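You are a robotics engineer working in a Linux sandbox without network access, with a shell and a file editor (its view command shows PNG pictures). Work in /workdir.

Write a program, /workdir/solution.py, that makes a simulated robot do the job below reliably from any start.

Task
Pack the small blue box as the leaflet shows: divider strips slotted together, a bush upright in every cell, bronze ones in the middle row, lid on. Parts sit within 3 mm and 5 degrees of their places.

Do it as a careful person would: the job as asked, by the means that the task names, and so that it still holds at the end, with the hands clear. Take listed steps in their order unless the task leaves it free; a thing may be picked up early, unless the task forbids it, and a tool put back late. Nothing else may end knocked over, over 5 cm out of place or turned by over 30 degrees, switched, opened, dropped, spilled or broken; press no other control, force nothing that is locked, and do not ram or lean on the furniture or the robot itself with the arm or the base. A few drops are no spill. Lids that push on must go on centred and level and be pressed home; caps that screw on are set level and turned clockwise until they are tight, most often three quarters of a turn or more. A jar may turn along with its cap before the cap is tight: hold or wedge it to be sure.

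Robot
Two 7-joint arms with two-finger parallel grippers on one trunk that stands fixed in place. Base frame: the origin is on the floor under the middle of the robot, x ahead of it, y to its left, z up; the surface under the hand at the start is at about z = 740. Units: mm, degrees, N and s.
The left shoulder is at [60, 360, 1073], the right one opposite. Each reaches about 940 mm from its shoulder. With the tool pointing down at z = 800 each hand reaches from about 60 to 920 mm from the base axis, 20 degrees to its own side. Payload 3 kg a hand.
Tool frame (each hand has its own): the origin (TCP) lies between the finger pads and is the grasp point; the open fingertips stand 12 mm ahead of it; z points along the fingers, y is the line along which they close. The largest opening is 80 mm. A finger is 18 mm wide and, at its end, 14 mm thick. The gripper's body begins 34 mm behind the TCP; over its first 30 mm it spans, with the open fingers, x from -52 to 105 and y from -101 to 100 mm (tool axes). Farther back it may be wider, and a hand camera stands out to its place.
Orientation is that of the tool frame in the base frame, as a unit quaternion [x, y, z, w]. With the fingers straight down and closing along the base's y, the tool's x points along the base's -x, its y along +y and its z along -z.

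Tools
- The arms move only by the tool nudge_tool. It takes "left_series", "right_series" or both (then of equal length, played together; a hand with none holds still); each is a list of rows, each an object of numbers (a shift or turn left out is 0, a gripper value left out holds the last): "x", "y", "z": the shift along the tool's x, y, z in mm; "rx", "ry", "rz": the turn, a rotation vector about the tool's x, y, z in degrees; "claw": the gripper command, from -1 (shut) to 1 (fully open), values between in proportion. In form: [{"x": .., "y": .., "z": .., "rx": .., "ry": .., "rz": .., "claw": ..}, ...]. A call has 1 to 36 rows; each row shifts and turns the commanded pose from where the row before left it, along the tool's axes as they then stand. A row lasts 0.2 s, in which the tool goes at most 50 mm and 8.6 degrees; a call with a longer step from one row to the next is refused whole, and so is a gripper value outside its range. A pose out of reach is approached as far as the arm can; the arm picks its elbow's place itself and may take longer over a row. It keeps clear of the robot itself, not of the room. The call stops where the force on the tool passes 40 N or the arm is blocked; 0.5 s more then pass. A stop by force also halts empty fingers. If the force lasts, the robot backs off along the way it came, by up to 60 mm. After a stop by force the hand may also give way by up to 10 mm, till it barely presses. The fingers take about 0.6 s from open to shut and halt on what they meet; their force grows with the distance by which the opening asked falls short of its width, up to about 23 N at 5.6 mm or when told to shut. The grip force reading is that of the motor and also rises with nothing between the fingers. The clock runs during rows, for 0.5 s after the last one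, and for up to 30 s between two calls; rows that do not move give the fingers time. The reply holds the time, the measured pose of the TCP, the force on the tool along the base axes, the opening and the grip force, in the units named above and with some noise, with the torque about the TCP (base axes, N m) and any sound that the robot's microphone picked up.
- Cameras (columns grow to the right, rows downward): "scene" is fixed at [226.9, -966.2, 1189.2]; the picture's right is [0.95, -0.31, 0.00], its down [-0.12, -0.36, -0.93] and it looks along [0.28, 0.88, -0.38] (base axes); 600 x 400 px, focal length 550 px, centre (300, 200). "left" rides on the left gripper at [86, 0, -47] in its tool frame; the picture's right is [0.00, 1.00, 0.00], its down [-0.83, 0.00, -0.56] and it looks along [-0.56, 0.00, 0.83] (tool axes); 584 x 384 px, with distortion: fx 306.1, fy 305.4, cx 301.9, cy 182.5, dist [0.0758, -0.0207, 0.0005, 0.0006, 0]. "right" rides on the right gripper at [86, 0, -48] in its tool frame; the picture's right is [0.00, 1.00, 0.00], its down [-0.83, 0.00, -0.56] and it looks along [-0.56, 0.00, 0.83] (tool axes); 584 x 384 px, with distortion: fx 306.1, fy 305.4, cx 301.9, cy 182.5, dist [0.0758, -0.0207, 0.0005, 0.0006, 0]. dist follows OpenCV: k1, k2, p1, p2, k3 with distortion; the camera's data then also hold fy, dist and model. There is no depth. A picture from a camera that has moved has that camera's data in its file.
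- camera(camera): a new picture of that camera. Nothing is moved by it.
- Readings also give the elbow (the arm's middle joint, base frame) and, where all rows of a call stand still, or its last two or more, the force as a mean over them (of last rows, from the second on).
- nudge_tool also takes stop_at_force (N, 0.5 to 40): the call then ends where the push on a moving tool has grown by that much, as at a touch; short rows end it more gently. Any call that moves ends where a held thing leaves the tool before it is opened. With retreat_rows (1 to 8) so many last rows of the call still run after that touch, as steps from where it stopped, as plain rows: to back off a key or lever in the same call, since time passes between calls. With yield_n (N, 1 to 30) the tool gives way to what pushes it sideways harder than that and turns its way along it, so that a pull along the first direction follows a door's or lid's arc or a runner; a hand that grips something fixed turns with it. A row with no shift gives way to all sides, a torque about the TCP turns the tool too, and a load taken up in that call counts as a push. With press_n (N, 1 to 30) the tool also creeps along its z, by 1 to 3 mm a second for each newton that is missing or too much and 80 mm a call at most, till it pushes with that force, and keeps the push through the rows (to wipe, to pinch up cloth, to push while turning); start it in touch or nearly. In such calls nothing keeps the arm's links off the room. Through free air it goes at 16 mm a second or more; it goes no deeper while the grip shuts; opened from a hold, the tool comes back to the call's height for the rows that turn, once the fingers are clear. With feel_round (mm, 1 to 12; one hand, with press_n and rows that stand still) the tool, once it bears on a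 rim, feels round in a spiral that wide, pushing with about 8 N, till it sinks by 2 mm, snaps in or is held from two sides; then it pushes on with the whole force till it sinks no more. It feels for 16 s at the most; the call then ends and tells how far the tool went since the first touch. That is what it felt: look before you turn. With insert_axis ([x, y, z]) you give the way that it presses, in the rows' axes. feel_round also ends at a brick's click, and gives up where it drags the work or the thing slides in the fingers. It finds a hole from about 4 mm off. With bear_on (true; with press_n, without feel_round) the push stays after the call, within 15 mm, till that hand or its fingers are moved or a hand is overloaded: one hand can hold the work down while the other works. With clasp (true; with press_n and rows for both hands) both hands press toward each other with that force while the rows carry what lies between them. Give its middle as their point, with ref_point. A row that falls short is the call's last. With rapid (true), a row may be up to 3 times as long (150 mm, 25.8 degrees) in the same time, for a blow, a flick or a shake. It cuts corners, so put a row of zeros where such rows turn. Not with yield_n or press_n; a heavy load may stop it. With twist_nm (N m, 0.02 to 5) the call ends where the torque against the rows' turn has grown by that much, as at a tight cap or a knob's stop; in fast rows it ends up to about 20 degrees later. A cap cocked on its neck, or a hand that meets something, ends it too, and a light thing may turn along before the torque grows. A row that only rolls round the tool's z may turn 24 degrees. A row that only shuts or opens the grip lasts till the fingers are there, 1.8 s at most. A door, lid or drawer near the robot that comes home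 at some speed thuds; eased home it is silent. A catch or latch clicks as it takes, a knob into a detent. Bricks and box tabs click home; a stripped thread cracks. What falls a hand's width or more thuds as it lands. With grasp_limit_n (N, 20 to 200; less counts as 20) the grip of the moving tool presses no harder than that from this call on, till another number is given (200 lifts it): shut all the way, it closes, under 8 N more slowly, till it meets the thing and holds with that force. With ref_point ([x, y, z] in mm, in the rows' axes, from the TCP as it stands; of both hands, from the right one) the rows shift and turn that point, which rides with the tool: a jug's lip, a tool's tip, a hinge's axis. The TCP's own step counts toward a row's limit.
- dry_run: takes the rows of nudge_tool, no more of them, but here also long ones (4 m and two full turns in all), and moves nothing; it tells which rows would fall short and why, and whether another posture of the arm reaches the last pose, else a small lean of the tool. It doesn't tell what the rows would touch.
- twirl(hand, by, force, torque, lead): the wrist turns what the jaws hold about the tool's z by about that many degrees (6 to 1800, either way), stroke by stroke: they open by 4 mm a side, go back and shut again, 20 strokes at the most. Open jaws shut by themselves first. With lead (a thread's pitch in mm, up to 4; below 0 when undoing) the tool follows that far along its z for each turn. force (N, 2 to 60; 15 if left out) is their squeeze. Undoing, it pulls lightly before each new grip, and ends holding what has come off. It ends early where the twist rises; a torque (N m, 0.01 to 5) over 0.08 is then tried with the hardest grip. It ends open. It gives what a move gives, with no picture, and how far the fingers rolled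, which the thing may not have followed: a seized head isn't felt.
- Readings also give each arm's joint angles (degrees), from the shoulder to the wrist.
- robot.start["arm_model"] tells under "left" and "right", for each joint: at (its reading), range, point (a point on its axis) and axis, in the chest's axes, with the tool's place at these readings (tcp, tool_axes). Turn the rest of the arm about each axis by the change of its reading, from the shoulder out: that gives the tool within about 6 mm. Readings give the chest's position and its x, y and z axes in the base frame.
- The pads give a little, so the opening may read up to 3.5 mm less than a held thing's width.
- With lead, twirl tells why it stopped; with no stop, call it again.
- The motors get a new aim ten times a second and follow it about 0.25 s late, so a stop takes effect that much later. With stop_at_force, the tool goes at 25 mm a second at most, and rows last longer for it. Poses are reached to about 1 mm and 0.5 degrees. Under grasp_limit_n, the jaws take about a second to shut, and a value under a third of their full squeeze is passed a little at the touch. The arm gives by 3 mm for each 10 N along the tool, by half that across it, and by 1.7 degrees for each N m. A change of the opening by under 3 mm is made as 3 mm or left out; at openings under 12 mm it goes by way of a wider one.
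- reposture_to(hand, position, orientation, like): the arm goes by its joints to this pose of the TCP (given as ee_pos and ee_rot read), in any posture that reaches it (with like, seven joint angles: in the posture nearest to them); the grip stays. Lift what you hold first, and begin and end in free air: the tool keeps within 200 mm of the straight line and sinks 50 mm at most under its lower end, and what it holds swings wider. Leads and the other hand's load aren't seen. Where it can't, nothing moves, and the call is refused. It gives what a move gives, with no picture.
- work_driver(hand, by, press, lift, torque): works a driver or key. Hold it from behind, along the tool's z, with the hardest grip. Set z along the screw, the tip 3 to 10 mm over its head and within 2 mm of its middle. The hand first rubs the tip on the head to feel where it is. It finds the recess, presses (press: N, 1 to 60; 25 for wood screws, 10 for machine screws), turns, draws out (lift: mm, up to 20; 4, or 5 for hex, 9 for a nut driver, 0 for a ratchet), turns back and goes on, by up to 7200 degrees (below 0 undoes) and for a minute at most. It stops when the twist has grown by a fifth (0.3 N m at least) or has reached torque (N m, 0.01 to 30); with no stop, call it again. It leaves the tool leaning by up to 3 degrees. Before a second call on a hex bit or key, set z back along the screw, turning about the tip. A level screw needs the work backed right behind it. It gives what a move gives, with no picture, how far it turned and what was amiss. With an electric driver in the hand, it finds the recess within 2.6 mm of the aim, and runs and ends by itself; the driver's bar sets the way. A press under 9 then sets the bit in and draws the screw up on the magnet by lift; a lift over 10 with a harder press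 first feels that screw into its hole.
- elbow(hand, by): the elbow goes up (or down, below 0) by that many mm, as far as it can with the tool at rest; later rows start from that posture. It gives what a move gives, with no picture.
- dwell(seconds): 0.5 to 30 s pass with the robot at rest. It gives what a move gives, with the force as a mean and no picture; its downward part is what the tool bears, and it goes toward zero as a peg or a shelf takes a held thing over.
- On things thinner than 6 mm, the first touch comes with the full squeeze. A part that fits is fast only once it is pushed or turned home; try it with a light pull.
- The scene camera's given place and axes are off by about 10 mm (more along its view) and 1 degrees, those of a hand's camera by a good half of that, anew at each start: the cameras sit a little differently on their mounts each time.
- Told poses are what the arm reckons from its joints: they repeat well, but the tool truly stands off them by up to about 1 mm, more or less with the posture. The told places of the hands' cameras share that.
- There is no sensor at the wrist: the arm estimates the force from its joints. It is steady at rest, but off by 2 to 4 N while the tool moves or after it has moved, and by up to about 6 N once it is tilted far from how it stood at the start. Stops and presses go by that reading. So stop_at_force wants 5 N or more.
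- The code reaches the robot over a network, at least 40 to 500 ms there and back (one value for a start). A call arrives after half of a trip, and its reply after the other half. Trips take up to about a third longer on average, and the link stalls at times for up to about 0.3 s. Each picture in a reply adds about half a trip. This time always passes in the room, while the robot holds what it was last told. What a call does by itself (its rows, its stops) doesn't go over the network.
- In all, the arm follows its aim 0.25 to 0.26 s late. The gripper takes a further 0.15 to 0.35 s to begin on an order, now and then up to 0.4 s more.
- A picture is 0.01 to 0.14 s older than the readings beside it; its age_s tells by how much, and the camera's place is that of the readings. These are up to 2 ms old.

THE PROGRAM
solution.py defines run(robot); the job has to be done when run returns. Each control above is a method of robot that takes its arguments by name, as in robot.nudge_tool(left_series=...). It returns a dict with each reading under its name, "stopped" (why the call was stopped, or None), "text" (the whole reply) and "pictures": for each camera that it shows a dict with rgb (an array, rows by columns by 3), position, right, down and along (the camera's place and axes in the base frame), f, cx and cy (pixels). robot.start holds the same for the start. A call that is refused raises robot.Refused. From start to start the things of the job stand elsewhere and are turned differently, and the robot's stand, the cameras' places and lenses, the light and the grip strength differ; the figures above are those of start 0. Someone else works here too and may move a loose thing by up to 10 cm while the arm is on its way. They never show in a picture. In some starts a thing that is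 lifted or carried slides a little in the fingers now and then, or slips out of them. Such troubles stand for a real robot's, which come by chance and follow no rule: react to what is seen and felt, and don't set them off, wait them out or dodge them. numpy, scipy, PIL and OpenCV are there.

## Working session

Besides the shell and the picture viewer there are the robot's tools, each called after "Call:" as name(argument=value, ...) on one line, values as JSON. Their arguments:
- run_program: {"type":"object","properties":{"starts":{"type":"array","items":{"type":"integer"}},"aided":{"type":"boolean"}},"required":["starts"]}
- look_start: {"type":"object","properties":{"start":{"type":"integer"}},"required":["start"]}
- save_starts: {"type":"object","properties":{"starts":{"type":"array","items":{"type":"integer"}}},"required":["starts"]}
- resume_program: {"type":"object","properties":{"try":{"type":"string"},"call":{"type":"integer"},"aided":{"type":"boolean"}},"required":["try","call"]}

Start 0 reads:
time_s: 0.0
left_ee_pos: [664.7, 123.0, 1004.1]
left_ee_rot: [0.0, 1.0, 0.0, 0.0]
left_ft_force: [0.0, 0.0, 0.0]
left_moment: [0.0, 0.0, 0.0]
left_gripper_width: 80.0
left_finger_force: 0.0
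left_joint angles: [18.0, 21.1, 3.8, 100.0, -1.6, 59.0, 22.4]
left_elbow: [239.1, 296.0, 1337.9]
right_ee_pos: [457.6, -266.8, 1068.6]
right_ee_rot: [0.0, 1.0, 0.0, 0.0]
right_ft_force: [0.0, 0.0, 0.0]
right_moment: [0.0, 0.0, 0.0]
right_gripper_width: 80.0
right_finger_force: 0.1
right_joint angles: [7.7, -24.2, 5.1, 144.0, 2.4, 60.2, 11.2]
right_elbow: [5.0, -360.0, 1394.9]
chest position: [0.0, -0.0, 1073.0]
chest axes: [[1.0, 0.0004, 0.0], [-0.0004, 1.0, 0.0], [0.0, 0.0, 1.0]]
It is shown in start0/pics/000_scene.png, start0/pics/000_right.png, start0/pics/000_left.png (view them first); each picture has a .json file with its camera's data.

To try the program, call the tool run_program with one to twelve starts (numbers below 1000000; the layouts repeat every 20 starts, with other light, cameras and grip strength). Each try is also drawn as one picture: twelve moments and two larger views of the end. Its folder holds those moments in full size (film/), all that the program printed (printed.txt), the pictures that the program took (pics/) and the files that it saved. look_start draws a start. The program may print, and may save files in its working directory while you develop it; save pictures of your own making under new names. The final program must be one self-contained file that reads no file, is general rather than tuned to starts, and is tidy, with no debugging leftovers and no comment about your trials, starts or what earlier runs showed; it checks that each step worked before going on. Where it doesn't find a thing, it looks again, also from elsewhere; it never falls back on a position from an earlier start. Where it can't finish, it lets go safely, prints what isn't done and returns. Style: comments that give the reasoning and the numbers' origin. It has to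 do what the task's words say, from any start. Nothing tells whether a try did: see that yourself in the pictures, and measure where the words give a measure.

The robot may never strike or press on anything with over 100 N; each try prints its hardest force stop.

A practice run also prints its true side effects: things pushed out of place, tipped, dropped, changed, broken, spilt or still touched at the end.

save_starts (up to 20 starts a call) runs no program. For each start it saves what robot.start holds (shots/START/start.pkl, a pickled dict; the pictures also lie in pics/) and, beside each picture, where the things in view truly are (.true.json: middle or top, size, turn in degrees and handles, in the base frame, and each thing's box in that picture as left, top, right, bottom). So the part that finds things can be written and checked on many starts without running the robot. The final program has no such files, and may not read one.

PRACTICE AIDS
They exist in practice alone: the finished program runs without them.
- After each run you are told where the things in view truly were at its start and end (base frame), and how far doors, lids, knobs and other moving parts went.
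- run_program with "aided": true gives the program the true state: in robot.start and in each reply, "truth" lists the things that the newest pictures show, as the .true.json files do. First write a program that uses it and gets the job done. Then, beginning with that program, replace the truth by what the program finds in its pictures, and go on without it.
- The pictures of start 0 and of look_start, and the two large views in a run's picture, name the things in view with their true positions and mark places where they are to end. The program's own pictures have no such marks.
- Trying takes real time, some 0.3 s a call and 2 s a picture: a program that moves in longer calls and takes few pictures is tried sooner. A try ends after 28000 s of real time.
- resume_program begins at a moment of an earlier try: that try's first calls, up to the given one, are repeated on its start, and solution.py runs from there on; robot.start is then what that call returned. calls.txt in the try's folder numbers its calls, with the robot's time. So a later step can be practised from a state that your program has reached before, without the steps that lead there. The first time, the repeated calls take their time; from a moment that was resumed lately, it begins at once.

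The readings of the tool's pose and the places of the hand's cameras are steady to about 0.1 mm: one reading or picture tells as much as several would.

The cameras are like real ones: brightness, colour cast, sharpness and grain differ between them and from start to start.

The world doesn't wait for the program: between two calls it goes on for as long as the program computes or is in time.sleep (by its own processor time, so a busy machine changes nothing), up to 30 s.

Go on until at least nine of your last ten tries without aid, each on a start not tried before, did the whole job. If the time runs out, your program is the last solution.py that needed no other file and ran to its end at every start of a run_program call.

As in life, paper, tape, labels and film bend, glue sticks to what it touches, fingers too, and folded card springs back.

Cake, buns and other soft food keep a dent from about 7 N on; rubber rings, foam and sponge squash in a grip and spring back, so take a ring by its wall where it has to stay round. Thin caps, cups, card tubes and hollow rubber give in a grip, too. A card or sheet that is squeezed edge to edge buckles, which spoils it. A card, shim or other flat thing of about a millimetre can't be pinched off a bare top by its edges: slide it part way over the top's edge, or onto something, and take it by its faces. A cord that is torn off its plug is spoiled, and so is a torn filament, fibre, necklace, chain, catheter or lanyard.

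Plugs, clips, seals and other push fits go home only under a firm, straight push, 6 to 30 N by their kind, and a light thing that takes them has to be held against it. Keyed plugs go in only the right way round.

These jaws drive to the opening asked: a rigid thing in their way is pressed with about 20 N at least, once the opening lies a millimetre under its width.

```bash
cd /workdir; ls -laR . | head -50; cat start0/pics/*.json; nproc; free -g; python3 -c "import cv2, scipy, numpy; print(cv2.__version__, scipy.__version__, numpy.__version__)"
```

```text
.:
total 16
drwxr-xr-x  4 agent agent 4096 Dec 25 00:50 .
drwxr-xr-x 22 root  root  4096 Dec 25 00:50 ..
drwxr-xr-x  2 agent agent 4096 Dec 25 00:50 pics
drwxr-xr-x  3 agent agent 4096 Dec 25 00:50 start0

./pics:
total 8
drwxr-xr-x 2 agent agent 4096 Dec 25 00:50 .
drwxr-xr-x 4 agent agent 4096 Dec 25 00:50 ..

./start0:
total 12
drwxr-xr-x 3 agent agent 4096 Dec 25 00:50 .
drwxr-xr-x 4 agent agent 4096 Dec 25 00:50 ..
drwxr-xr-x 2 agent agent 4096 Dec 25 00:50 pics

./start0/pics:
total 976
drwxr-xr-x 2 agent agent   4096 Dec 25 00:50 .
drwxr-xr-x 3 agent agent   4096 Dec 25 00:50 ..
-rw-r--r-- 1 agent agent    270 Jan  1  1970 000_left.json
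-rw-r--r-- 1 agent agent 276563 Jan  1  1970 000_left.png
-rw-r--r-- 1 agent agent    274 Jan  1  1970 000_right.json
-rw-r--r-- 1 agent agent 313509 Jan  1  1970 000_right.png
-rw-r--r-- 1 agent agent    192 Jan  1  1970 000_scene.json
-rw-r--r-- 1 agent agent 384875 Jan  1  1970 000_scene.png
{"position": [578.9, 122.0, 1051.5], "right": [0.0002, 1.0, -0.0013], "down": [0.8278, 0.0005, 0.561], "along": [0.561, -0.0012, -0.8278], "f": 306.1, "cx": 301.9, "cy": 182.5, "fy": 305.4, "dist": [0.0758, -0.0207, 0.0005, 0.0006, 0], "model": "radial", "age_s": 0.112}{"position": [371.7, -266.3, 1116.4], "right": [0.0011, 1.0, -0.0012], "down": [0.8279, -0.0003, 0.5608], "along": [0.5608, -0.0016, -0.8279], "f": 306.1, "cx": 301.9, "cy": 182.5, "fy": 305.4, "dist": [0.0758, -0.0207, 0.0005, 0.0006, 0], "model": "radial", "age_s": 0.107}{"position": [226.9, -966.2, 1189.2], "right": [0.9523, -0.3052, 0.0], "down": [-0.115, -0.359, -0.9262], "along": [0.2827, 0.882, -0.377], "f": 549.5, "cx": 300.0, "cy": 200.0, "age_s": 0.13}2
               total        used        free      shared  buff/cache   available
Mem:               3           0           3           0           0           3
Swap:              0           0           0
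4.12.0 1.16.1 2.3.5
```

View /workdir/start0/pics/000_scene.png

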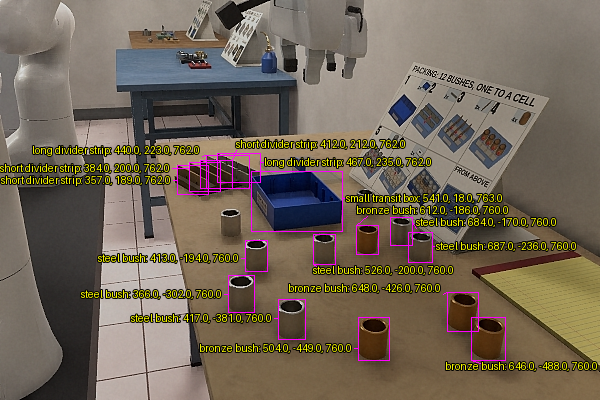

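View /workdir/start0/pics/000_left.png

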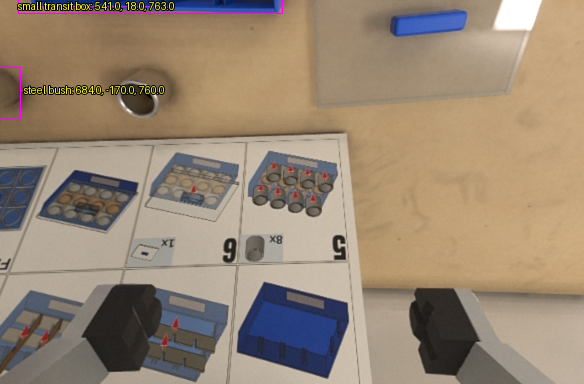

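View /workdir/start0/pics/000_right.png

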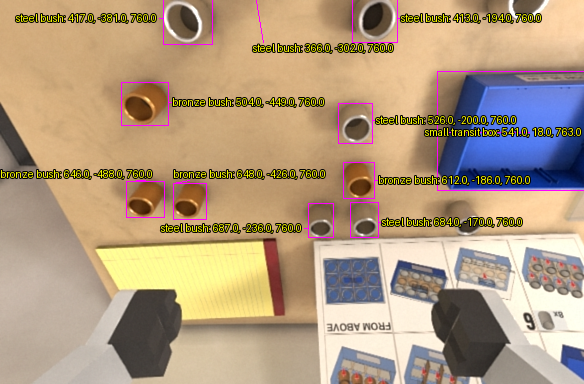

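Call:
save_starts(starts=[0,1,2,3,4,5,6,7,8,9,10,11,12,13,14,15,16,17,18,19])

```text
shots/0: start.pkl, pics/000_scene.true.json, pics/000_right.true.json, pics/000_left.true.json
shots/1: start.pkl, pics/000_scene.true.json, pics/000_right.true.json, pics/000_left.true.json
shots/2: start.pkl, pics/000_scene.true.json, pics/000_right.true.json, pics/000_left.true.json
shots/3: start.pkl, pics/000_scene.true.json, pics/000_right.true.json, pics/000_left.true.json
shots/4: start.pkl, pics/000_scene.true.json, pics/000_right.true.json, pics/000_left.true.json
shots/5: start.pkl, pics/000_scene.true.json, pics/000_right.true.json, pics/000_left.true.json
shots/6: start.pkl, pics/000_scene.true.json, pics/000_right.true.json, pics/000_left.true.json
shots/7: start.pkl, pics/000_scene.true.json, pics/000_right.true.json, pics/000_left.true.json
shots/8: start.pkl, pics/000_scene.true.json, pics/000_right.true.json, pics/000_left.true.json
shots/9: start.pkl, pics/000_scene.true.json, pics/000_right.true.json, pics/000_left.true.json
shots/10: start.pkl, pics/000_scene.true.json, pics/000_right.true.json, pics/000_left.true.json
shots/11: start.pkl, pics/000_scene.true.json, pics/000_right.true.json, pics/000_left.true.json
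shots/12: start.pkl, pics/000_scene.true.json, pics/000_right.true.json, pics/000_left.true.json
shots/13: start.pkl, pics/000_scene.true.json, pics/000_right.true.json, pics/000_left.true.json
shots/14: start.pkl, pics/000_scene.true.json, pics/000_right.true.json, pics/000_left.true.json
shots/15: start.pkl, pics/000_scene.true.json, pics/000_right.true.json, pics/000_left.true.json
shots/16: start.pkl, pics/000_scene.true.json, pics/000_right.true.json, pics/000_left.true.json
shots/17: start.pkl, pics/000_scene.true.json, pics/000_right.true.json, pics/000_left.true.json
shots/18: start.pkl, pics/000_scene.true.json, pics/000_right.true.json, pics/000_left.true.json
shots/19: start.pkl, pics/000_scene.true.json, pics/000_right.true.json, pics/000_left.true.json
```

```bash
cd /workdir; ls -R shots/0; cat shots/0/pics/*.true.json; python3 -c "
import pickle
s=pickle.load(open('shots/0/start.pkl','rb'))
for k,v in s.items():
    if k=='pictures':
        for c,p in v.items(): print(c,{a:(b if a!='rgb' else b.shape) for a,b in p.items()})
    else: print(k,repr(v))
"
```

```text
shots/0:
pics
start.pkl

shots/0/pics:
000_left.json
000_left.png
000_left.true.json
000_right.json
000_right.png
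000_right.true.json
000_scene.json
000_scene.png
000_scene.true.json
{"time_s": 0.0, "things": [{"name": "small transit box", "centre": [541.0, 18.0, 763.0], "size": [179.0, 135.0, 47.0], "yaw": -89.0, "tilt": 0, "foot_top_z": [740.0, 787.0], "box": [18, -27, 282, 13]}, {"name": "long divider strip", "centre": [440.0, 223.0, 762.0], "size": [172.0, 3.0, 32.0], "yaw": -67.0, "tilt": 0, "foot_top_z": [746.0, 778.0]}, {"name": "long divider strip", "centre": [467.0, 235.0, 762.0], "size": [172.0, 3.0, 32.0], "yaw": -67.0, "tilt": 0, "foot_top_z": [746.0, 778.0]}, {"name": "short divider strip", "centre": [357.0, 189.0, 762.0], "size": [128.0, 3.0, 32.0], "yaw": -67.0, "tilt": 0, "foot_top_z": [746.0, 778.0]}, {"name": "short divider strip", "centre": [384.0, 200.0, 762.0], "size": [128.0, 3.0, 32.0], "yaw": -67.0, "tilt": 0, "foot_top_z": [746.0, 778.0]}, {"name": "short divider strip", "centre": [412.0, 212.0, 762.0], "size": [128.0, 3.0, 32.0], "yaw": -67.0, "tilt": 0, "foot_top_z": [746.0, 778.0]}, {"name": "steel bush", "centre": [526.0, -200.0, 760.0], "size": [36.0, 36.0, 40.0], "yaw": -59.0, "tilt": 0, "foot_top_z": [740.0, 780.0]}, {"name": "steel bush", "centre": [417.0, -381.0, 760.0], "size": [36.0, 36.0, 40.0], "yaw": 4.0, "tilt": 0, "foot_top_z": [740.0, 780.0]}, {"name": "steel bush", "centre": [413.0, -194.0, 760.0], "size": [36.0, 36.0, 40.0], "yaw": -78.0, "tilt": 0, "foot_top_z": [740.0, 780.0]}, {"name": "steel bush", "centre": [366.0, -302.0, 760.0], "size": [36.0, 36.0, 40.0], "yaw": 67.0, "tilt": 0, "foot_top_z": [740.0, 780.0]}, {"name": "bronze bush", "centre": [648.0, -426.0, 760.0], "size": [36.0, 36.0, 40.0], "yaw": -71.0, "tilt": 0, "foot_top_z": [740.0, 780.0]}, {"name": "bronze bush", "centre": [646.0, -488.0, 760.0], "size": [36.0, 36.0, 40.0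], "yaw": 110.0, "tilt": 0, "foot_top_z": [740.0, 780.0]}, {"name": "bronze bush", "centre": [504.0, -449.0, 760.0], "size": [36.0, 36.0, 40.0], "yaw": 62.0, "tilt": 0, "foot_top_z": [740.0, 780.0]}, {"name": "bronze bush", "centre": [612.0, -186.0, 760.0], "size": [36.0, 36.0, 40.0], "yaw": -92.0, "tilt": 0, "foot_top_z": [740.0, 780.0]}, {"name": "steel bush", "centre": [687.0, -236.0, 760.0], "size": [36.0, 36.0, 40.0], "yaw": 94.0, "tilt": 0, "foot_top_z": [740.0, 780.0]}, {"name": "steel bush", "centre": [684.0, -170.0, 760.0], "size": [36.0, 36.0, 40.0], "yaw": 7.0, "tilt": 0, "foot_top_z": [740.0, 780.0], "box": [-16, 67, 20, 118]}]}{"time_s": 0.0, "things": [{"name": "small transit box", "centre": [541.0, 18.0, 763.0], "size": [179.0, 135.0, 47.0], "yaw": -89.0, "tilt": 0, "foot_top_z": [740.0, 787.0], "box": [437, 71, 621, 190]}, {"name": "long divider strip", "centre": [440.0, 223.0, 762.0], "size": [172.0, 3.0, 32.0], "yaw": -67.0, "tilt": 0, "foot_top_z": [746.0, 778.0]}, {"name": "long divider strip", "centre": [467.0, 235.0, 762.0], "size": [172.0, 3.0, 32.0], "yaw": -67.0, "tilt": 0, "foot_top_z": [746.0, 778.0]}, {"name": "short divider strip", "centre": [357.0, 189.0, 762.0], "size": [128.0, 3.0, 32.0], "yaw": -67.0, "tilt": 0, "foot_top_z": [746.0, 778.0]}, {"name": "short divider strip", "centre": [384.0, 200.0, 762.0], "size": [128.0, 3.0, 32.0], "yaw": -67.0, "tilt": 0, "foot_top_z": [746.0, 778.0]}, {"name": "short divider strip", "centre": [412.0, 212.0, 762.0], "size": [128.0, 3.0, 32.0], "yaw": -67.0, "tilt": 0, "foot_top_z": [746.0, 778.0]}, {"name": "steel bush", "centre": [526.0, -200.0, 760.0], "size": [36.0, 36.0, 40.0], "yaw": -59.0, "tilt": 0, "foot_top_z": [740.0, 780.0], "box": [338, 103, 372, 143]}, {"name": "steel bush", "centre": [417.0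, -381.0, 760.0], "size": [36.0, 36.0, 40.0], "yaw": 4.0, "tilt": 0, "foot_top_z": [740.0, 780.0], "box": [163, -4, 212, 44]}, {"name": "steel bush", "centre": [413.0, -194.0, 760.0], "size": [36.0, 36.0, 40.0], "yaw": -78.0, "tilt": 0, "foot_top_z": [740.0, 780.0], "box": [352, -5, 397, 42]}, {"name": "steel bush", "centre": [366.0, -302.0, 760.0], "size": [36.0, 36.0, 40.0], "yaw": 67.0, "tilt": 0, "foot_top_z": [740.0, 780.0], "box": [253, -21, 274, -18]}, {"name": "bronze bush", "centre": [648.0, -426.0, 760.0], "size": [36.0, 36.0, 40.0], "yaw": -71.0, "tilt": 0, "foot_top_z": [740.0, 780.0], "box": [173, 183, 206, 219]}, {"name": "bronze bush", "centre": [646.0, -488.0, 760.0], "size": [36.0, 36.0, 40.0], "yaw": 110.0, "tilt": 0, "foot_top_z": [740.0, 780.0], "box": [126, 181, 164, 217]}, {"name": "bronze bush", "centre": [504.0, -449.0, 760.0], "size": [36.0, 36.0, 40.0], "yaw": 62.0, "tilt": 0, "foot_top_z": [740.0, 780.0], "box": [121, 82, 168, 125]}, {"name": "bronze bush", "centre": [612.0, -186.0, 760.0], "size": [36.0, 36.0, 40.0], "yaw": -92.0, "tilt": 0, "foot_top_z": [740.0, 780.0], "box": [343, 162, 374, 198]}, {"name": "steel bush", "centre": [687.0, -236.0, 760.0], "size": [36.0, 36.0, 40.0], "yaw": 94.0, "tilt": 0, "foot_top_z": [740.0, 780.0], "box": [308, 203, 333, 237]}, {"name": "steel bush", "centre": [684.0, -170.0, 760.0], "size": [36.0, 36.0, 40.0], "yaw": 7.0, "tilt": 0, "foot_top_z": [740.0, 780.0], "box": [350, 202, 378, 237]}]}{"time_s": 0.0, "things": [{"name": "small transit box", "centre": [541.0, 18.0, 763.0], "size": [179.0, 135.0, 47.0], "yaw": -89.0, "tilt": 0, "foot_top_z": [740.0, 787.0], "box": [251, 171, 342, 231]}, {"name": "long divider strip", "centre": [440.0, 223.0, 762.0], "size": [172.0, 3.0, 32.0], "yaw": -67.0, "tilt":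 0, "foot_top_z": [746.0, 778.0], "box": [206, 155, 249, 188]}, {"name": "long divider strip", "centre": [467.0, 235.0, 762.0], "size": [172.0, 3.0, 32.0], "yaw": -67.0, "tilt": 0, "foot_top_z": [746.0, 778.0], "box": [217, 153, 260, 182]}, {"name": "short divider strip", "centre": [357.0, 189.0, 762.0], "size": [128.0, 3.0, 32.0], "yaw": -67.0, "tilt": 0, "foot_top_z": [746.0, 778.0], "box": [177, 165, 208, 194]}, {"name": "short divider strip", "centre": [384.0, 200.0, 762.0], "size": [128.0, 3.0, 32.0], "yaw": -67.0, "tilt": 0, "foot_top_z": [746.0, 778.0], "box": [189, 162, 220, 191]}, {"name": "short divider strip", "centre": [412.0, 212.0, 762.0], "size": [128.0, 3.0, 32.0], "yaw": -67.0, "tilt": 0, "foot_top_z": [746.0, 778.0], "box": [200, 160, 232, 188]}, {"name": "steel bush", "centre": [526.0, -200.0, 760.0], "size": [36.0, 36.0, 40.0], "yaw": -59.0, "tilt": 0, "foot_top_z": [740.0, 780.0], "box": [313, 234, 335, 264]}, {"name": "steel bush", "centre": [417.0, -381.0, 760.0], "size": [36.0, 36.0, 40.0], "yaw": 4.0, "tilt": 0, "foot_top_z": [740.0, 780.0], "box": [278, 299, 305, 339]}, {"name": "steel bush", "centre": [413.0, -194.0, 760.0], "size": [36.0, 36.0, 40.0], "yaw": -78.0, "tilt": 0, "foot_top_z": [740.0, 780.0], "box": [245, 240, 267, 271]}, {"name": "steel bush", "centre": [366.0, -302.0, 760.0], "size": [36.0, 36.0, 40.0], "yaw": 67.0, "tilt": 0, "foot_top_z": [740.0, 780.0], "box": [228, 275, 254, 312]}, {"name": "bronze bush", "centre": [648.0, -426.0, 760.0], "size": [36.0, 36.0, 40.0], "yaw": -71.0, "tilt": 0, "foot_top_z": [740.0, 780.0], "box": [447, 292, 478, 331]}, {"name": "bronze bush", "centre": [646.0, -488.0, 760.0], "size": [36.0, 36.0, 40.0], "yaw": 110.0, "tilt": 0, "foot_top_z": [740.0, 780.0], "box": [471, 317, 505, 360]}, {"name":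 "bronze bush", "centre": [504.0, -449.0, 760.0], "size": [36.0, 36.0, 40.0], "yaw": 62.0, "tilt": 0, "foot_top_z": [740.0, 780.0], "box": [358, 317, 389, 360]}, {"name": "bronze bush", "centre": [612.0, -186.0, 760.0], "size": [36.0, 36.0, 40.0], "yaw": -92.0, "tilt": 0, "foot_top_z": [740.0, 780.0], "box": [356, 225, 378, 254]}, {"name": "steel bush", "centre": [687.0, -236.0, 760.0], "size": [36.0, 36.0, 40.0], "yaw": 94.0, "tilt": 0, "foot_top_z": [740.0, 780.0], "box": [408, 232, 432, 262]}, {"name": "steel bush", "centre": [684.0, -170.0, 760.0], "size": [36.0, 36.0, 40.0], "yaw": 7.0, "tilt": 0, "foot_top_z": [740.0, 780.0], "box": [390, 217, 412, 245]}]}stopped None
text 'time_s: 0.0\nleft_ee_pos: [664.7, 123.0, 1004.1]\nleft_ee_rot: [0.0, 1.0, 0.0, 0.0]\nleft_ft_force: [0.0, 0.0, 0.0]\nleft_moment: [0.0, 0.0, 0.0]\nleft_gripper_width: 80.0\nleft_finger_force: 0.0\nleft_joint angles: [18.0, 21.1, 3.8, 100.0, -1.6, 59.0, 22.4]\nleft_elbow: [239.1, 296.0, 1337.9]\nright_ee_pos: [457.6, -266.8, 1068.6]\nright_ee_rot: [0.0, 1.0, 0.0, 0.0]\nright_ft_force: [0.0, 0.0, 0.0]\nright_moment: [0.0, 0.0, 0.0]\nright_gripper_width: 80.0\nright_finger_force: 0.1\nright_joint angles: [7.7, -24.2, 5.1, 144.0, 2.4, 60.2, 11.2]\nright_elbow: [5.0, -360.0, 1394.9]\nchest position: [0.0, -0.0, 1073.0]\nchest axes: [[1.0, 0.0004, 0.0], [-0.0004, 1.0, 0.0], [0.0, 0.0, 1.0]]'
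time_s 0.0
left_ee_pos [664.7, 123.0, 1004.1]
left_ee_rot [0.0, 1.0, 0.0, 0.0]
left_ft_force [0.0, 0.0, 0.0]
left_moment [0.0, 0.0, 0.0]
left_gripper_width 80.0
left_finger_force 0.0
left_joint angles [18.0, 21.1, 3.8, 100.0, -1.6, 59.0, 22.4]
left_elbow [239.1, 296.0, 1337.9]
right_ee_pos [457.6, -266.8, 1068.6]
right_ee_rot [0.0, 1.0, 0.0, 0.0]
right_ft_force [0.0, 0.0, 0.0]
right_moment [0.0, 0.0, 0.0]
right_gripper_width 80.0
right_finger_force 0.1
right_joint angles [7.7, -24.2, 5.1, 144.0, 2.4, 60.2, 11.2]
right_elbow [5.0, -360.0, 1394.9]
chest position [0.0, -0.0, 1073.0]
chest axes [[1.0, 0.0004, 0.0], [-0.0004, 1.0, 0.0], [0.0, 0.0, 1.0]]
scene {'position': array([ 226.9, -966.2, 1189.2]), 'right': array([ 0.9523, -0.3052,  0.    ]), 'down': array([-0.115 , -0.359 , -0.9262]), 'along': array([ 0.2827,  0.882 , -0.377 ]), 'f': 549.5, 'cx': 300.0, 'cy': 200.0, 'age_s': 0.13, 'rgb': (400, 600, 3)}
right {'position': array([ 371.7, -266.3, 1116.4]), 'right': array([ 0.0011,  1.    , -0.0012]), 'down': array([ 8.279e-01, -3.000e-04,  5.608e-01]), 'along': array([ 0.5608, -0.0016, -0.8279]), 'f': 306.1, 'cx': 301.9, 'cy': 182.5, 'fy': 305.4, 'dist': array([ 0.0758, -0.0207,  0.0005,  0.0006,  0.    ]), 'model': 'radial', 'age_s': 0.107, 'rgb': (384, 584, 3)}
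left {'position': array([ 578.9,  122. , 1051.5]), 'right': array([ 2.0e-04,  1.0e+00, -1.3e-03]), 'down': array([8.278e-01, 5.000e-04, 5.610e-01]), 'along': array([ 0.561 , -0.0012, -0.8278]), 'f': 306.1, 'cx': 301.9, 'cy': 182.5, 'fy': 305.4, 'dist': array([ 0.0758, -0.0207,  0.0005,  0.0006,  0.    ]), 'model': 'radial', 'age_s': 0.112, 'rgb': (384, 584, 3)}
arm_model {'left': {'at': [18.04, 21.06, 3.84, 100.04, -1.59, 58.97, 22.45], 'range': [[-164.0, 164.0], [-99.0, 99.0], [-164.0, 164.0], [6.0, 174.0], [-164.0, 164.0], [-33.0, 179.0], [-209.0, 119.0]], 'point': [[60.0, 360.0, 0.0], [60.0, 360.0, 0.0], [167.9, 324.9, 294.9], [239.3, 295.8, 265.3], [583.6, 156.1, 138.0], [583.6, 156.1, 138.0], [664.9, 122.5, 31.0]], 'axis': [[0.0, 0.0, -1.0], [0.3096, 0.9509, 0.0], [-0.3416, 0.1112, -0.9332], [0.3683, 0.9294, -0.024], [-0.7919, 0.3271, 0.5156], [0.3816, 0.9243, -0.0003], [0.0003, 0.0002, 1.0]], 'slides': [False, False, False, False, False, False, False], 'tcp': [664.8, 122.5, -69.0], 'tool_axes': [[-1.0, -0.0002, 0.0003], [-0.0002, 1.0, -0.0002], [-0.0003, -0.0002, -1.0]]}, 'right': {'at': [7.7, -24.23, 5.13, 143.95, 2.43, 60.25, 11.2], 'range': [[-164.0, 164.0], [-99.0, 99.0], [-164.0, 164.0], [6.0, 174.0], [-164.0, 164.0], [-33.0, 179.0], [-209.0, 119.0]], 'point': [[60.0, -360.0, 0.0], [60.0, -360.0, 0.0], [-68.5, -377.4, 288.2], [4.8, -360.0, 321.9], [371.2, -284.1, 202.7], [371.2, -284.1, 202.7], [457.5, -267.0, 95.6]], 'axis': [[0.0, 0.0, 1.0], [-0.134, 0.991, 0.0], [-0.4067, -0.055, 0.9119], [-0.2142, 0.9761, -0.0367], [0.8514, 0.1682, -0.4968], [-0.1937, 0.9811, 0.0001], [-0.0006, 0.0, -1.0]], 'slides': [False, False, False, False, False, False, False], 'tcp': [457.4, -267.0, -4.4], 'tool_axes': [[-1.0, 0.0006, 0.0006], [0.0006, 1.0, 0.0], [-0.0006, 0.0, -1.0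]]}}
```

```bash
cd /workdir; python3 -c "
import json,pickle
for s in range(20):
    T={}
    for c in ['scene','left','right']:
        for t in json.load(open(f'shots/{s}/pics/000_{c}.true.json'))['things']:
            T[(t['name'],tuple(t['centre']))]=t
    st=pickle.load(open(f'shots/{s}/start.pkl','rb'))
    print('---',s,st['left_ee_pos'],st['right_ee_pos'],st['left_ee_rot'],st['right_ee_rot'],st['pictures']['scene']['position'],st['chest position'])
    b=[]
    for k,t in T.items():
        if 'bush' in k[0]: b.append(k[0][0]+'(%d,%d)'%k[1][:2]); sz=t['size'],t['foot_top_z']
        else: print('   ',t['name'],t['centre'],t['size'],t['yaw'],t['foot_top_z'],{a:b for a,b in t.items() if a not in('name','centre','size','yaw','foot_top_z','tilt','box')})
    print('   ',sz,len(b),' '.join(b))
"
python3 -c "
import cv2,numpy as np
for k in range(2):
    ims=[cv2.imread(f'shots/{s}/pics/000_scene.png') for s in range(k*10,k*10+10)]
    ims+= [ims[0]*0]*2
    cv2.imwrite(f'/tmp/sc{k}.png',np.vstack([np.hstack(ims[i*3:i*3+3]) for i in range(4)]))
"
```

```text
--- 0 [664.7, 123.0, 1004.1] [457.6, -266.8, 1068.6] [0.0, 1.0, 0.0, 0.0] [0.0, 1.0, 0.0, 0.0] [ 226.9 -966.2 1189.2] [0.0, -0.0, 1073.0]
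    small transit box [541.0, 18.0, 763.0] [179.0, 135.0, 47.0] -89.0 [740.0, 787.0] {}
    long divider strip [440.0, 223.0, 762.0] [172.0, 3.0, 32.0] -67.0 [746.0, 778.0] {}
    long divider strip [467.0, 235.0, 762.0] [172.0, 3.0, 32.0] -67.0 [746.0, 778.0] {}
    short divider strip [357.0, 189.0, 762.0] [128.0, 3.0, 32.0] -67.0 [746.0, 778.0] {}
    short divider strip [384.0, 200.0, 762.0] [128.0, 3.0, 32.0] -67.0 [746.0, 778.0] {}
    short divider strip [412.0, 212.0, 762.0] [128.0, 3.0, 32.0] -67.0 [746.0, 778.0] {}
    ([36.0, 36.0, 40.0], [740.0, 780.0]) 10 s(526,-200) s(417,-381) s(413,-194) s(366,-302) b(648,-426) b(646,-488) b(504,-449) b(612,-186) s(687,-236) s(684,-170)
--- 1 [632.8, 268.9, 1077.2] [576.2, -287.7, 1050.0] [0.0, 1.0, 0.0, 0.0] [0.0, 1.0, 0.0, 0.0] [ 350.3 -951.9 1159.9] [0.1, -0.1, 1073.0]
    small transit box [507.0, -63.0, 763.0] [179.0, 135.0, 47.0] 24.0 [740.0, 787.0] {}
    long divider strip [545.0, 249.0, 762.0] [172.0, 3.0, 32.0] -87.0 [746.0, 778.0] {}
    long divider strip [575.0, 250.0, 762.0] [172.0, 3.0, 32.0] -87.0 [746.0, 778.0] {}
    short divider strip [456.0, 244.0, 762.0] [128.0, 3.0, 32.0] -87.0 [746.0, 778.0] {}
    short divider strip [485.0, 246.0, 762.0] [128.0, 3.0, 32.0] -87.0 [746.0, 778.0] {}
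    short divider strip [515.0, 247.0, 762.0] [128.0, 3.0, 32.0] -87.0 [746.0, 778.0] {}
    ([36.0, 36.0, 40.0], [740.0, 780.0]) 10 s(505,-412) s(546,-265) s(485,-349) s(642,-268) b(626,-466) b(719,-349) b(703,-23) b(663,-360) s(487,-508) s(741,-290)
--- 2 [496.8, 170.2, 1033.7] [535.0, -265.5, 990.8] [0.0, 1.0, 0.0, 0.0] [0.0, 1.0, 0.0, 0.0] [  55.5 -856.5 1122.8] [-0.1, 0.0, 1072.9]
    small transit box [667.0, -37.0, 763.0] [179.0, 135.0, 47.0] -94.0 [740.0, 787.0] {}
    long divider strip [649.0, 221.0, 762.0] [172.0, 3.0, 32.0] -101.0 [746.0, 778.0] {}
    long divider strip [679.0, 216.0, 762.0] [172.0, 3.0, 32.0] -101.0 [746.0, 778.0] {}
    short divider strip [561.0, 238.0, 762.0] [128.0, 3.0, 32.0] -101.0 [746.0, 778.0] {}
    short divider strip [590.0, 233.0, 762.0] [128.0, 3.0, 32.0] -101.0 [746.0, 778.0] {}
    short divider strip [620.0, 227.0, 762.0] [128.0, 3.0, 32.0] -101.0 [746.0, 778.0] {}
    ([36.0, 36.0, 40.0], [740.0, 780.0]) 10 s(602,-326) s(525,-198) s(500,-474) s(829,-349) b(596,-464) b(703,-313) b(614,-227) b(755,-181) s(537,-105) s(644,-394)
--- 3 [618.0, 200.2, 1053.0] [637.9, -278.6, 1013.8] [-0.001, 1.0, 0.0, 0.0] [0.0, 1.0, 0.0, 0.0] [ 134.6  982.8 1158.9] [-0.1, -0.0, 1073.1]
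    small transit box [790.0, -103.0, 763.0] [179.0, 135.0, 47.0] -86.0 [740.0, 787.0] {}
    long divider strip [624.0, 178.0, 762.0] [172.0, 3.0, 32.0] -88.0 [746.0, 778.0] {}
    long divider strip [654.0, 179.0, 762.0] [172.0, 3.0, 32.0] -88.0 [746.0, 778.0] {}
    short divider strip [534.0, 175.0, 762.0] [128.0, 3.0, 32.0] -88.0 [746.0, 778.0] {}
    short divider strip [564.0, 176.0, 762.0] [128.0, 3.0, 32.0] -88.0 [746.0, 778.0] {}
    short divider strip [594.0, 177.0, 762.0] [128.0, 3.0, 32.0] -88.0 [746.0, 778.0] {}
    ([36.0, 36.0, 40.0], [740.0, 780.0]) 10 s(666,-105) s(538,-571) s(566,-11) s(842,-420) b(690,-265) b(700,-411) b(543,-261) b(617,-201) s(538,-343) s(759,-520)
--- 4 [626.2, 129.2, 1061.1] [464.0, -267.0, 988.4] [0.0, 1.0, 0.0, 0.0] [0.0, 1.0, 0.0, 0.001] [  -50.5 -1118.5  1259.5] [0.0, -0.1, 1072.8]
    small transit box [699.0, -56.0, 763.0] [179.0, 135.0, 47.0] -83.0 [740.0, 787.0] {}
    long divider strip [573.0, 172.0, 762.0] [172.0, 3.0, 32.0] -86.0 [746.0, 778.0] {}
    long divider strip [603.0, 174.0, 762.0] [172.0, 3.0, 32.0] -86.0 [746.0, 778.0] {}
    short divider strip [483.0, 165.0, 762.0] [128.0, 3.0, 32.0] -86.0 [746.0, 778.0] {}
    short divider strip [513.0, 168.0, 762.0] [128.0, 3.0, 32.0] -86.0 [746.0, 778.0] {}
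    short divider strip [543.0, 170.0, 762.0] [128.0, 3.0, 32.0] -86.0 [746.0, 778.0] {}
    ([36.0, 36.0, 40.0], [740.0, 780.0]) 10 s(578,-48) s(679,-206) s(519,8) s(766,-232) b(747,-292) b(669,-398) b(846,-421) b(512,-156) s(543,-389) s(693,-482)
--- 5 [660.9, 213.1, 1018.6] [586.8, -236.9, 985.3] [0.0, 1.0, 0.0, 0.0] [0.0, 1.0, 0.0, 0.0] [ 527.  -912.4 1116.5] [0.1, 0.1, 1073.1]
    small transit box [647.0, 52.0, 763.0] [179.0, 135.0, 47.0] 7.0 [740.0, 787.0] {}
    long divider strip [635.0, 266.0, 762.0] [172.0, 3.0, 32.0] -99.0 [746.0, 778.0] {}
    long divider strip [665.0, 261.0, 762.0] [172.0, 3.0, 32.0] -99.0 [746.0, 778.0] {}
    short divider strip [547.0, 280.0, 762.0] [128.0, 3.0, 32.0] -99.0 [746.0, 778.0] {}
    short divider strip [576.0, 275.0, 762.0] [128.0, 3.0, 32.0] -99.0 [746.0, 778.0] {}
    short divider strip [606.0, 270.0, 762.0] [128.0, 3.0, 32.0] -99.0 [746.0, 778.0] {}
    ([36.0, 36.0, 40.0], [740.0, 780.0]) 10 s(573,-96) s(696,-283) s(547,-269) s(768,-440) b(643,-222) b(741,-158) b(573,-210) b(695,-413) s(570,-350) s(885,-326)
--- 6 [650.3, 139.5, 1057.8] [514.4, -317.4, 1000.0] [-0.001, 1.0, 0.0, 0.0] [0.001, 1.0, 0.001, -0.001] [ 390.7  788.8 1243.1] [-0.0, 0.0, 1073.1]
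    small transit box [705.0, -2.0, 763.0] [179.0, 135.0, 47.0] 92.0 [740.0, 787.0] {}
    long divider strip [606.0, 226.0, 762.0] [172.0, 3.0, 32.0] -71.0 [746.0, 778.0] {}
    long divider strip [635.0, 236.0, 762.0] [172.0, 3.0, 32.0] -71.0 [746.0, 778.0] {}
    short divider strip [521.0, 197.0, 762.0] [128.0, 3.0, 32.0] -71.0 [746.0, 778.0] {}
    short divider strip [549.0, 207.0, 762.0] [128.0, 3.0, 32.0] -71.0 [746.0, 778.0] {}
    short divider strip [578.0, 216.0, 762.0] [128.0, 3.0, 32.0] -71.0 [746.0, 778.0] {}
    ([36.0, 36.0, 40.0], [740.0, 780.0]) 10 s(595,-223) s(712,-316) s(759,-535) s(539,-387) b(771,-386) b(852,-401) b(647,-399) b(509,-474) s(658,-518) s(574,-300)
--- 7 [650.0, 180.4, 1042.6] [609.8, -333.6, 1085.3] [-0.001, 1.0, 0.0, 0.0] [-0.002, 1.0, 0.0, 0.0] [ 161.8 -801.6 1290.2] [0.1, 0.0, 1073.1]
    small transit box [529.0, -17.0, 763.0] [179.0, 135.0, 47.0] 7.0 [740.0, 787.0] {}
    long divider strip [537.0, 231.0, 762.0] [172.0, 3.0, 32.0] -129.0 [746.0, 778.0] {}
    long divider strip [561.0, 213.0, 762.0] [172.0, 3.0, 32.0] -129.0 [746.0, 778.0] {}
    short divider strip [467.0, 288.0, 762.0] [128.0, 3.0, 32.0] -129.0 [746.0, 778.0] {}
    short divider strip [491.0, 269.0, 762.0] [128.0, 3.0, 32.0] -129.0 [746.0, 778.0] {}
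    short divider strip [514.0, 250.0, 762.0] [128.0, 3.0, 32.0] -129.0 [746.0, 778.0] {}
    ([36.0, 36.0, 40.0], [740.0, 780.0]) 10 s(451,-415) s(695,-238) s(787,-353) s(604,-240) b(581,-411) b(652,-146) b(545,-171) b(593,-474) s(715,-49) s(466,-152)
--- 8 [560.5, 171.7, 1041.6] [617.1, -286.6, 1031.9] [-0.001, 1.0, 0.0, 0.0] [0.0, 1.0, 0.0, 0.0] [ 154.  -877.  1248.1] [0.1, 0.1, 1073.0]
    small transit box [531.0, 2.0, 763.0] [179.0, 135.0, 47.0] -95.0 [740.0, 787.0] {}
    long divider strip [445.0, 336.0, 762.0] [172.0, 3.0, 32.0] -67.0 [746.0, 778.0] {}
    long divider strip [473.0, 348.0, 762.0] [172.0, 3.0, 32.0] -67.0 [746.0, 778.0] {}
    short divider strip [363.0, 301.0, 762.0] [128.0, 3.0, 32.0] -67.0 [746.0, 778.0] {}
    short divider strip [390.0, 313.0, 762.0] [128.0, 3.0, 32.0] -67.0 [746.0, 778.0] {}
    short divider strip [418.0, 325.0, 762.0] [128.0, 3.0, 32.0] -67.0 [746.0, 778.0] {}
    ([36.0, 36.0, 40.0], [740.0, 780.0]) 10 s(550,-478) s(616,-145) s(494,164) s(423,200) b(521,-160) b(629,-433) b(450,-169) b(676,-296) s(333,45) s(362,-219)
--- 9 [540.8, 115.7, 1059.4] [426.0, -307.6, 1037.2] [0.0, 1.0, 0.0, 0.0] [0.0, 1.0, 0.0, 0.0] [ 275.1  716.3 1231.6] [0.0, 0.1, 1073.1]
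    small transit box [727.0, -130.0, 763.0] [179.0, 135.0, 47.0] 16.0 [740.0, 787.0] {}
    long divider strip [607.0, 206.0, 762.0] [172.0, 3.0, 32.0] -105.0 [746.0, 778.0] {}
    long divider strip [636.0, 198.0, 762.0] [172.0, 3.0, 32.0] -105.0 [746.0, 778.0] {}
    short divider strip [519.0, 229.0, 762.0] [128.0, 3.0, 32.0] -105.0 [746.0, 778.0] {}
    short divider strip [548.0, 221.0, 762.0] [128.0, 3.0, 32.0] -105.0 [746.0, 778.0] {}
    short divider strip [578.0, 214.0, 762.0] [128.0, 3.0, 32.0] -105.0 [746.0, 778.0] {}
    ([36.0, 36.0, 40.0], [740.0, 780.0]) 10 s(601,-307) s(778,-540) s(695,14) s(818,-347) b(846,-553) b(779,-407) b(579,-479) b(573,-105) s(640,-545) s(570,-205)
--- 10 [676.3, 118.1, 1080.3] [449.0, -294.7, 1001.7] [-0.001, 1.0, 0.0, 0.0] [-0.001, 1.0, 0.0, -0.001] [ 166.8 -929.  1200.6] [0.1, -0.0, 1072.9]
    small transit box [482.0, -50.0, 763.0] [179.0, 135.0, 47.0] -161.0 [740.0, 787.0] {}
    long divider strip [448.0, 198.0, 762.0] [172.0, 3.0, 32.0] -81.0 [746.0, 778.0] {}
    long divider strip [478.0, 203.0, 762.0] [172.0, 3.0, 32.0] -81.0 [746.0, 778.0] {}
    short divider strip [359.0, 184.0, 762.0] [128.0, 3.0, 32.0] -81.0 [746.0, 778.0] {}
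    short divider strip [389.0, 189.0, 762.0] [128.0, 3.0, 32.0] -81.0 [746.0, 778.0] {}
    short divider strip [418.0, 193.0, 762.0] [128.0, 3.0, 32.0] -81.0 [746.0, 778.0] {}
    ([36.0, 36.0, 40.0], [740.0, 780.0]) 10 s(428,-415) s(365,-322) s(338,-151) s(349,-421) b(643,-160) b(635,-307) b(397,-257) b(520,-238) s(469,-352) s(430,-515)
--- 11 [493.8, 150.6, 1074.6] [566.9, -287.1, 1062.1] [0.0, 1.0, 0.0, 0.0] [0.0, 1.0, 0.0, 0.0] [  40.8 -818.3 1136.3] [0.1, 0.1, 1073.0]
    small transit box [637.0, -77.0, 763.0] [179.0, 135.0, 47.0] 29.0 [740.0, 787.0] {}
    long divider strip [589.0, 207.0, 762.0] [172.0, 3.0, 32.0] -83.0 [746.0, 778.0] {}
    long divider strip [619.0, 210.0, 762.0] [172.0, 3.0, 32.0] -83.0 [746.0, 778.0] {}
    short divider strip [500.0, 196.0, 762.0] [128.0, 3.0, 32.0] -83.0 [746.0, 778.0] {}
    short divider strip [530.0, 200.0, 762.0] [128.0, 3.0, 32.0] -83.0 [746.0, 778.0] {}
    short divider strip [560.0, 203.0, 762.0] [128.0, 3.0, 32.0] -83.0 [746.0, 778.0] {}
    ([36.0, 36.0, 40.0], [740.0, 780.0]) 10 s(656,-320) s(709,-493) s(533,-268) s(825,-111) b(552,-369) b(710,-236) b(638,-244) b(614,-410) s(850,-332) s(825,-477)
--- 12 [569.1, 197.1, 999.4] [602.8, -334.9, 1049.2] [0.0, 1.0, 0.0, 0.0] [0.001, 1.0, 0.0, 0.0] [ 384.4  829.8 1098.1] [-0.0, -0.0, 1073.0]
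    small transit box [534.0, -17.0, 763.0] [179.0, 135.0, 47.0] 72.0 [740.0, 787.0] {}
    long divider strip [460.0, 276.0, 762.0] [172.0, 3.0, 32.0] -92.0 [746.0, 778.0] {}
    long divider strip [490.0, 275.0, 762.0] [172.0, 3.0, 32.0] -92.0 [746.0, 778.0] {}
    short divider strip [370.0, 279.0, 762.0] [128.0, 3.0, 32.0] -92.0 [746.0, 778.0] {}
    short divider strip [400.0, 278.0, 762.0] [128.0, 3.0, 32.0] -92.0 [746.0, 778.0] {}
    short divider strip [430.0, 277.0, 762.0] [128.0, 3.0, 32.0] -92.0 [746.0, 778.0] {}
    ([36.0, 36.0, 40.0], [740.0, 780.0]) 10 s(560,-203) s(506,-452) s(610,-365) s(434,-164) b(683,-400) b(518,-536) b(672,-81) b(410,-342) s(354,-422) s(525,-344)
--- 13 [574.3, 158.1, 1034.7] [545.1, -281.8, 1047.7] [0.0, 1.0, 0.0, 0.0] [0.001, 1.0, 0.0, 0.001] [  -92.2 -1154.   1390.6] [-0.1, -0.0, 1073.0]
    small transit box [537.0, -42.0, 763.0] [179.0, 135.0, 47.0] -60.0 [740.0, 787.0] {}
    long divider strip [521.0, 203.0, 762.0] [172.0, 3.0, 32.0] -90.0 [746.0, 778.0] {}
    long divider strip [551.0, 204.0, 762.0] [172.0, 3.0, 32.0] -90.0 [746.0, 778.0] {}
    short divider strip [431.0, 203.0, 762.0] [128.0, 3.0, 32.0] -90.0 [746.0, 778.0] {}
    short divider strip [461.0, 203.0, 762.0] [128.0, 3.0, 32.0] -90.0 [746.0, 778.0] {}
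    short divider strip [491.0, 203.0, 762.0] [128.0, 3.0, 32.0] -90.0 [746.0, 778.0] {}
    ([36.0, 36.0, 40.0], [740.0, 780.0]) 10 s(549,-561) s(411,-456) s(642,-251) s(506,-315) b(637,-337) b(581,-404) b(717,-187) b(541,-246) s(465,-201) s(509,-470)
--- 14 [582.6, 283.6, 1076.8] [661.3, -218.1, 1025.9] [0.0, 1.0, 0.0, 0.0] [0.0, 1.0, -0.001, 0.001] [ 226.   774.7 1172.1] [-0.1, 0.0, 1072.9]
    small transit box [573.0, 46.0, 763.0] [179.0, 135.0, 47.0] -163.0 [740.0, 787.0] {}
    long divider strip [592.0, 250.0, 762.0] [172.0, 3.0, 32.0] -96.0 [746.0, 778.0] {}
    long divider strip [622.0, 247.0, 762.0] [172.0, 3.0, 32.0] -96.0 [746.0, 778.0] {}
    short divider strip [502.0, 260.0, 762.0] [128.0, 3.0, 32.0] -96.0 [746.0, 778.0] {}
    short divider strip [532.0, 256.0, 762.0] [128.0, 3.0, 32.0] -96.0 [746.0, 778.0] {}
    short divider strip [562.0, 253.0, 762.0] [128.0, 3.0, 32.0] -96.0 [746.0, 778.0] {}
    ([36.0, 36.0, 40.0], [740.0, 780.0]) 10 s(574,-344) s(687,-238) s(672,-149) s(732,-16) b(790,-164) b(499,-212) b(795,19) b(755,-347) s(594,-205) s(641,-470)
--- 15 [587.2, 103.1, 1054.5] [496.9, -280.8, 1039.0] [0.0, 1.0, 0.0, 0.0] [-0.001, 1.0, 0.0, 0.0] [ 511.1  827.9 1190.3] [-0.0, -0.1, 1073.0]
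    small transit box [731.0, -4.0, 763.0] [179.0, 135.0, 47.0] 45.0 [740.0, 787.0] {}
    long divider strip [593.0, 252.0, 762.0] [172.0, 3.0, 32.0] -110.0 [746.0, 778.0] {}
    long divider strip [621.0, 242.0, 762.0] [172.0, 3.0, 32.0] -110.0 [746.0, 778.0] {}
    short divider strip [508.0, 283.0, 762.0] [128.0, 3.0, 32.0] -110.0 [746.0, 778.0] {}
    short divider strip [536.0, 272.0, 762.0] [128.0, 3.0, 32.0] -110.0 [746.0, 778.0] {}
    short divider strip [565.0, 262.0, 762.0] [128.0, 3.0, 32.0] -110.0 [746.0, 778.0] {}
    ([36.0, 36.0, 40.0], [740.0, 780.0]) 10 s(748,-346) s(817,-173) s(560,-152) s(746,-161) b(694,-233) b(634,-348) b(539,-469) b(569,72) s(514,-314) s(630,-445)
--- 16 [596.3, 214.1, 1065.9] [644.3, -270.5, 1030.4] [-0.001, 1.0, 0.0, 0.0] [0.0, 1.0, 0.0, 0.0] [ 179.9 1103.  1330.5] [-0.2, 0.1, 1073.0]
    small transit box [634.0, 21.0, 763.0] [179.0, 135.0, 47.0] -174.0 [740.0, 787.0] {}
    long divider strip [492.0, 227.0, 762.0] [172.0, 3.0, 32.0] -90.0 [746.0, 778.0] {}
    long divider strip [522.0, 227.0, 762.0] [172.0, 3.0, 32.0] -90.0 [746.0, 778.0] {}
    short divider strip [402.0, 227.0, 762.0] [128.0, 3.0, 32.0] -90.0 [746.0, 778.0] {}
    short divider strip [432.0, 227.0, 762.0] [128.0, 3.0, 32.0] -90.0 [746.0, 778.0] {}
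    short divider strip [462.0, 227.0, 762.0] [128.0, 3.0, 32.0] -90.0 [746.0, 778.0] {}
    ([36.0, 36.0, 40.0], [740.0, 780.0]) 10 s(493,-78) s(595,-136) s(689,-100) s(669,-315) b(623,-196) b(499,-286) b(490,-203) b(603,-289) s(509,-444) s(611,-415)
--- 17 [614.7, 114.3, 1086.4] [499.1, -354.5, 1022.6] [0.001, 1.0, 0.001, 0.002] [0.0, 1.0, 0.0, 0.0] [ 226.1  801.6 1209.8] [-0.1, 0.0, 1073.0]
    small transit box [630.0, 50.0, 763.0] [179.0, 135.0, 47.0] 48.0 [740.0, 787.0] {}
    long divider strip [497.0, 331.0, 762.0] [172.0, 3.0, 32.0] -67.0 [746.0, 778.0] {}
    long divider strip [525.0, 342.0, 762.0] [172.0, 3.0, 32.0] -67.0 [746.0, 778.0] {}
    short divider strip [414.0, 296.0, 762.0] [128.0, 3.0, 32.0] -67.0 [746.0, 778.0] {}
    short divider strip [442.0, 308.0, 762.0] [128.0, 3.0, 32.0] -67.0 [746.0, 778.0] {}
    short divider strip [470.0, 319.0, 762.0] [128.0, 3.0, 32.0] -67.0 [746.0, 778.0] {}
    ([36.0, 36.0, 40.0], [740.0, 780.0]) 10 s(418,-223) s(535,-448) s(628,-212) s(383,-49) b(502,-265) b(464,-131) b(423,-318) b(587,-303) s(477,-325) s(632,-379)
--- 18 [578.9, 248.0, 1078.6] [448.8, -281.8, 1031.6] [0.0, 1.0, 0.0, 0.0] [-0.001, 1.0, 0.0, 0.0] [ 249.3  740.5 1278.3] [0.1, 0.1, 1072.8]
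    small transit box [707.0, -13.0, 763.0] [179.0, 135.0, 47.0] -58.0 [740.0, 787.0] {}
    long divider strip [616.0, 212.0, 762.0] [172.0, 3.0, 32.0] -82.0 [746.0, 778.0] {}
    long divider strip [646.0, 216.0, 762.0] [172.0, 3.0, 32.0] -82.0 [746.0, 778.0] {}
    short divider strip [527.0, 200.0, 762.0] [128.0, 3.0, 32.0] -82.0 [746.0, 778.0] {}
    short divider strip [557.0, 204.0, 762.0] [128.0, 3.0, 32.0] -82.0 [746.0, 778.0] {}
    short divider strip [587.0, 208.0, 762.0] [128.0, 3.0, 32.0] -82.0 [746.0, 778.0] {}
    ([36.0, 36.0, 40.0], [740.0, 780.0]) 10 s(608,-422) s(774,-299) s(544,23) s(681,-426) b(637,-216) b(561,-47) b(804,-192) b(671,-312) s(500,-177) s(563,-262)
--- 19 [513.4, 197.0, 988.6] [465.3, -235.6, 998.2] [0.0, 1.0, 0.0, 0.0] [0.0, 1.0, 0.0, 0.0] [ 105.2 1172.4 1369.4] [-0.0, -0.0, 1072.9]
    small transit box [646.0, 98.0, 763.0] [179.0, 135.0, 47.0] 76.0 [740.0, 787.0] {}
    long divider strip [481.0, 250.0, 762.0] [172.0, 3.0, 32.0] -88.0 [746.0, 778.0] {}
    long divider strip [511.0, 251.0, 762.0] [172.0, 3.0, 32.0] -88.0 [746.0, 778.0] {}
    short divider strip [391.0, 246.0, 762.0] [128.0, 3.0, 32.0] -88.0 [746.0, 778.0] {}
    short divider strip [421.0, 248.0, 762.0] [128.0, 3.0, 32.0] -88.0 [746.0, 778.0] {}
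    short divider strip [451.0, 249.0, 762.0] [128.0, 3.0, 32.0] -88.0 [746.0, 778.0] {}
    ([36.0, 36.0, 40.0], [740.0, 780.0]) 10 s(666,-58) s(473,-270) s(542,-412) s(551,-137) b(593,-232) b(624,-406) b(387,-262) b(739,-305) s(518,-21) s(426,-95)
```

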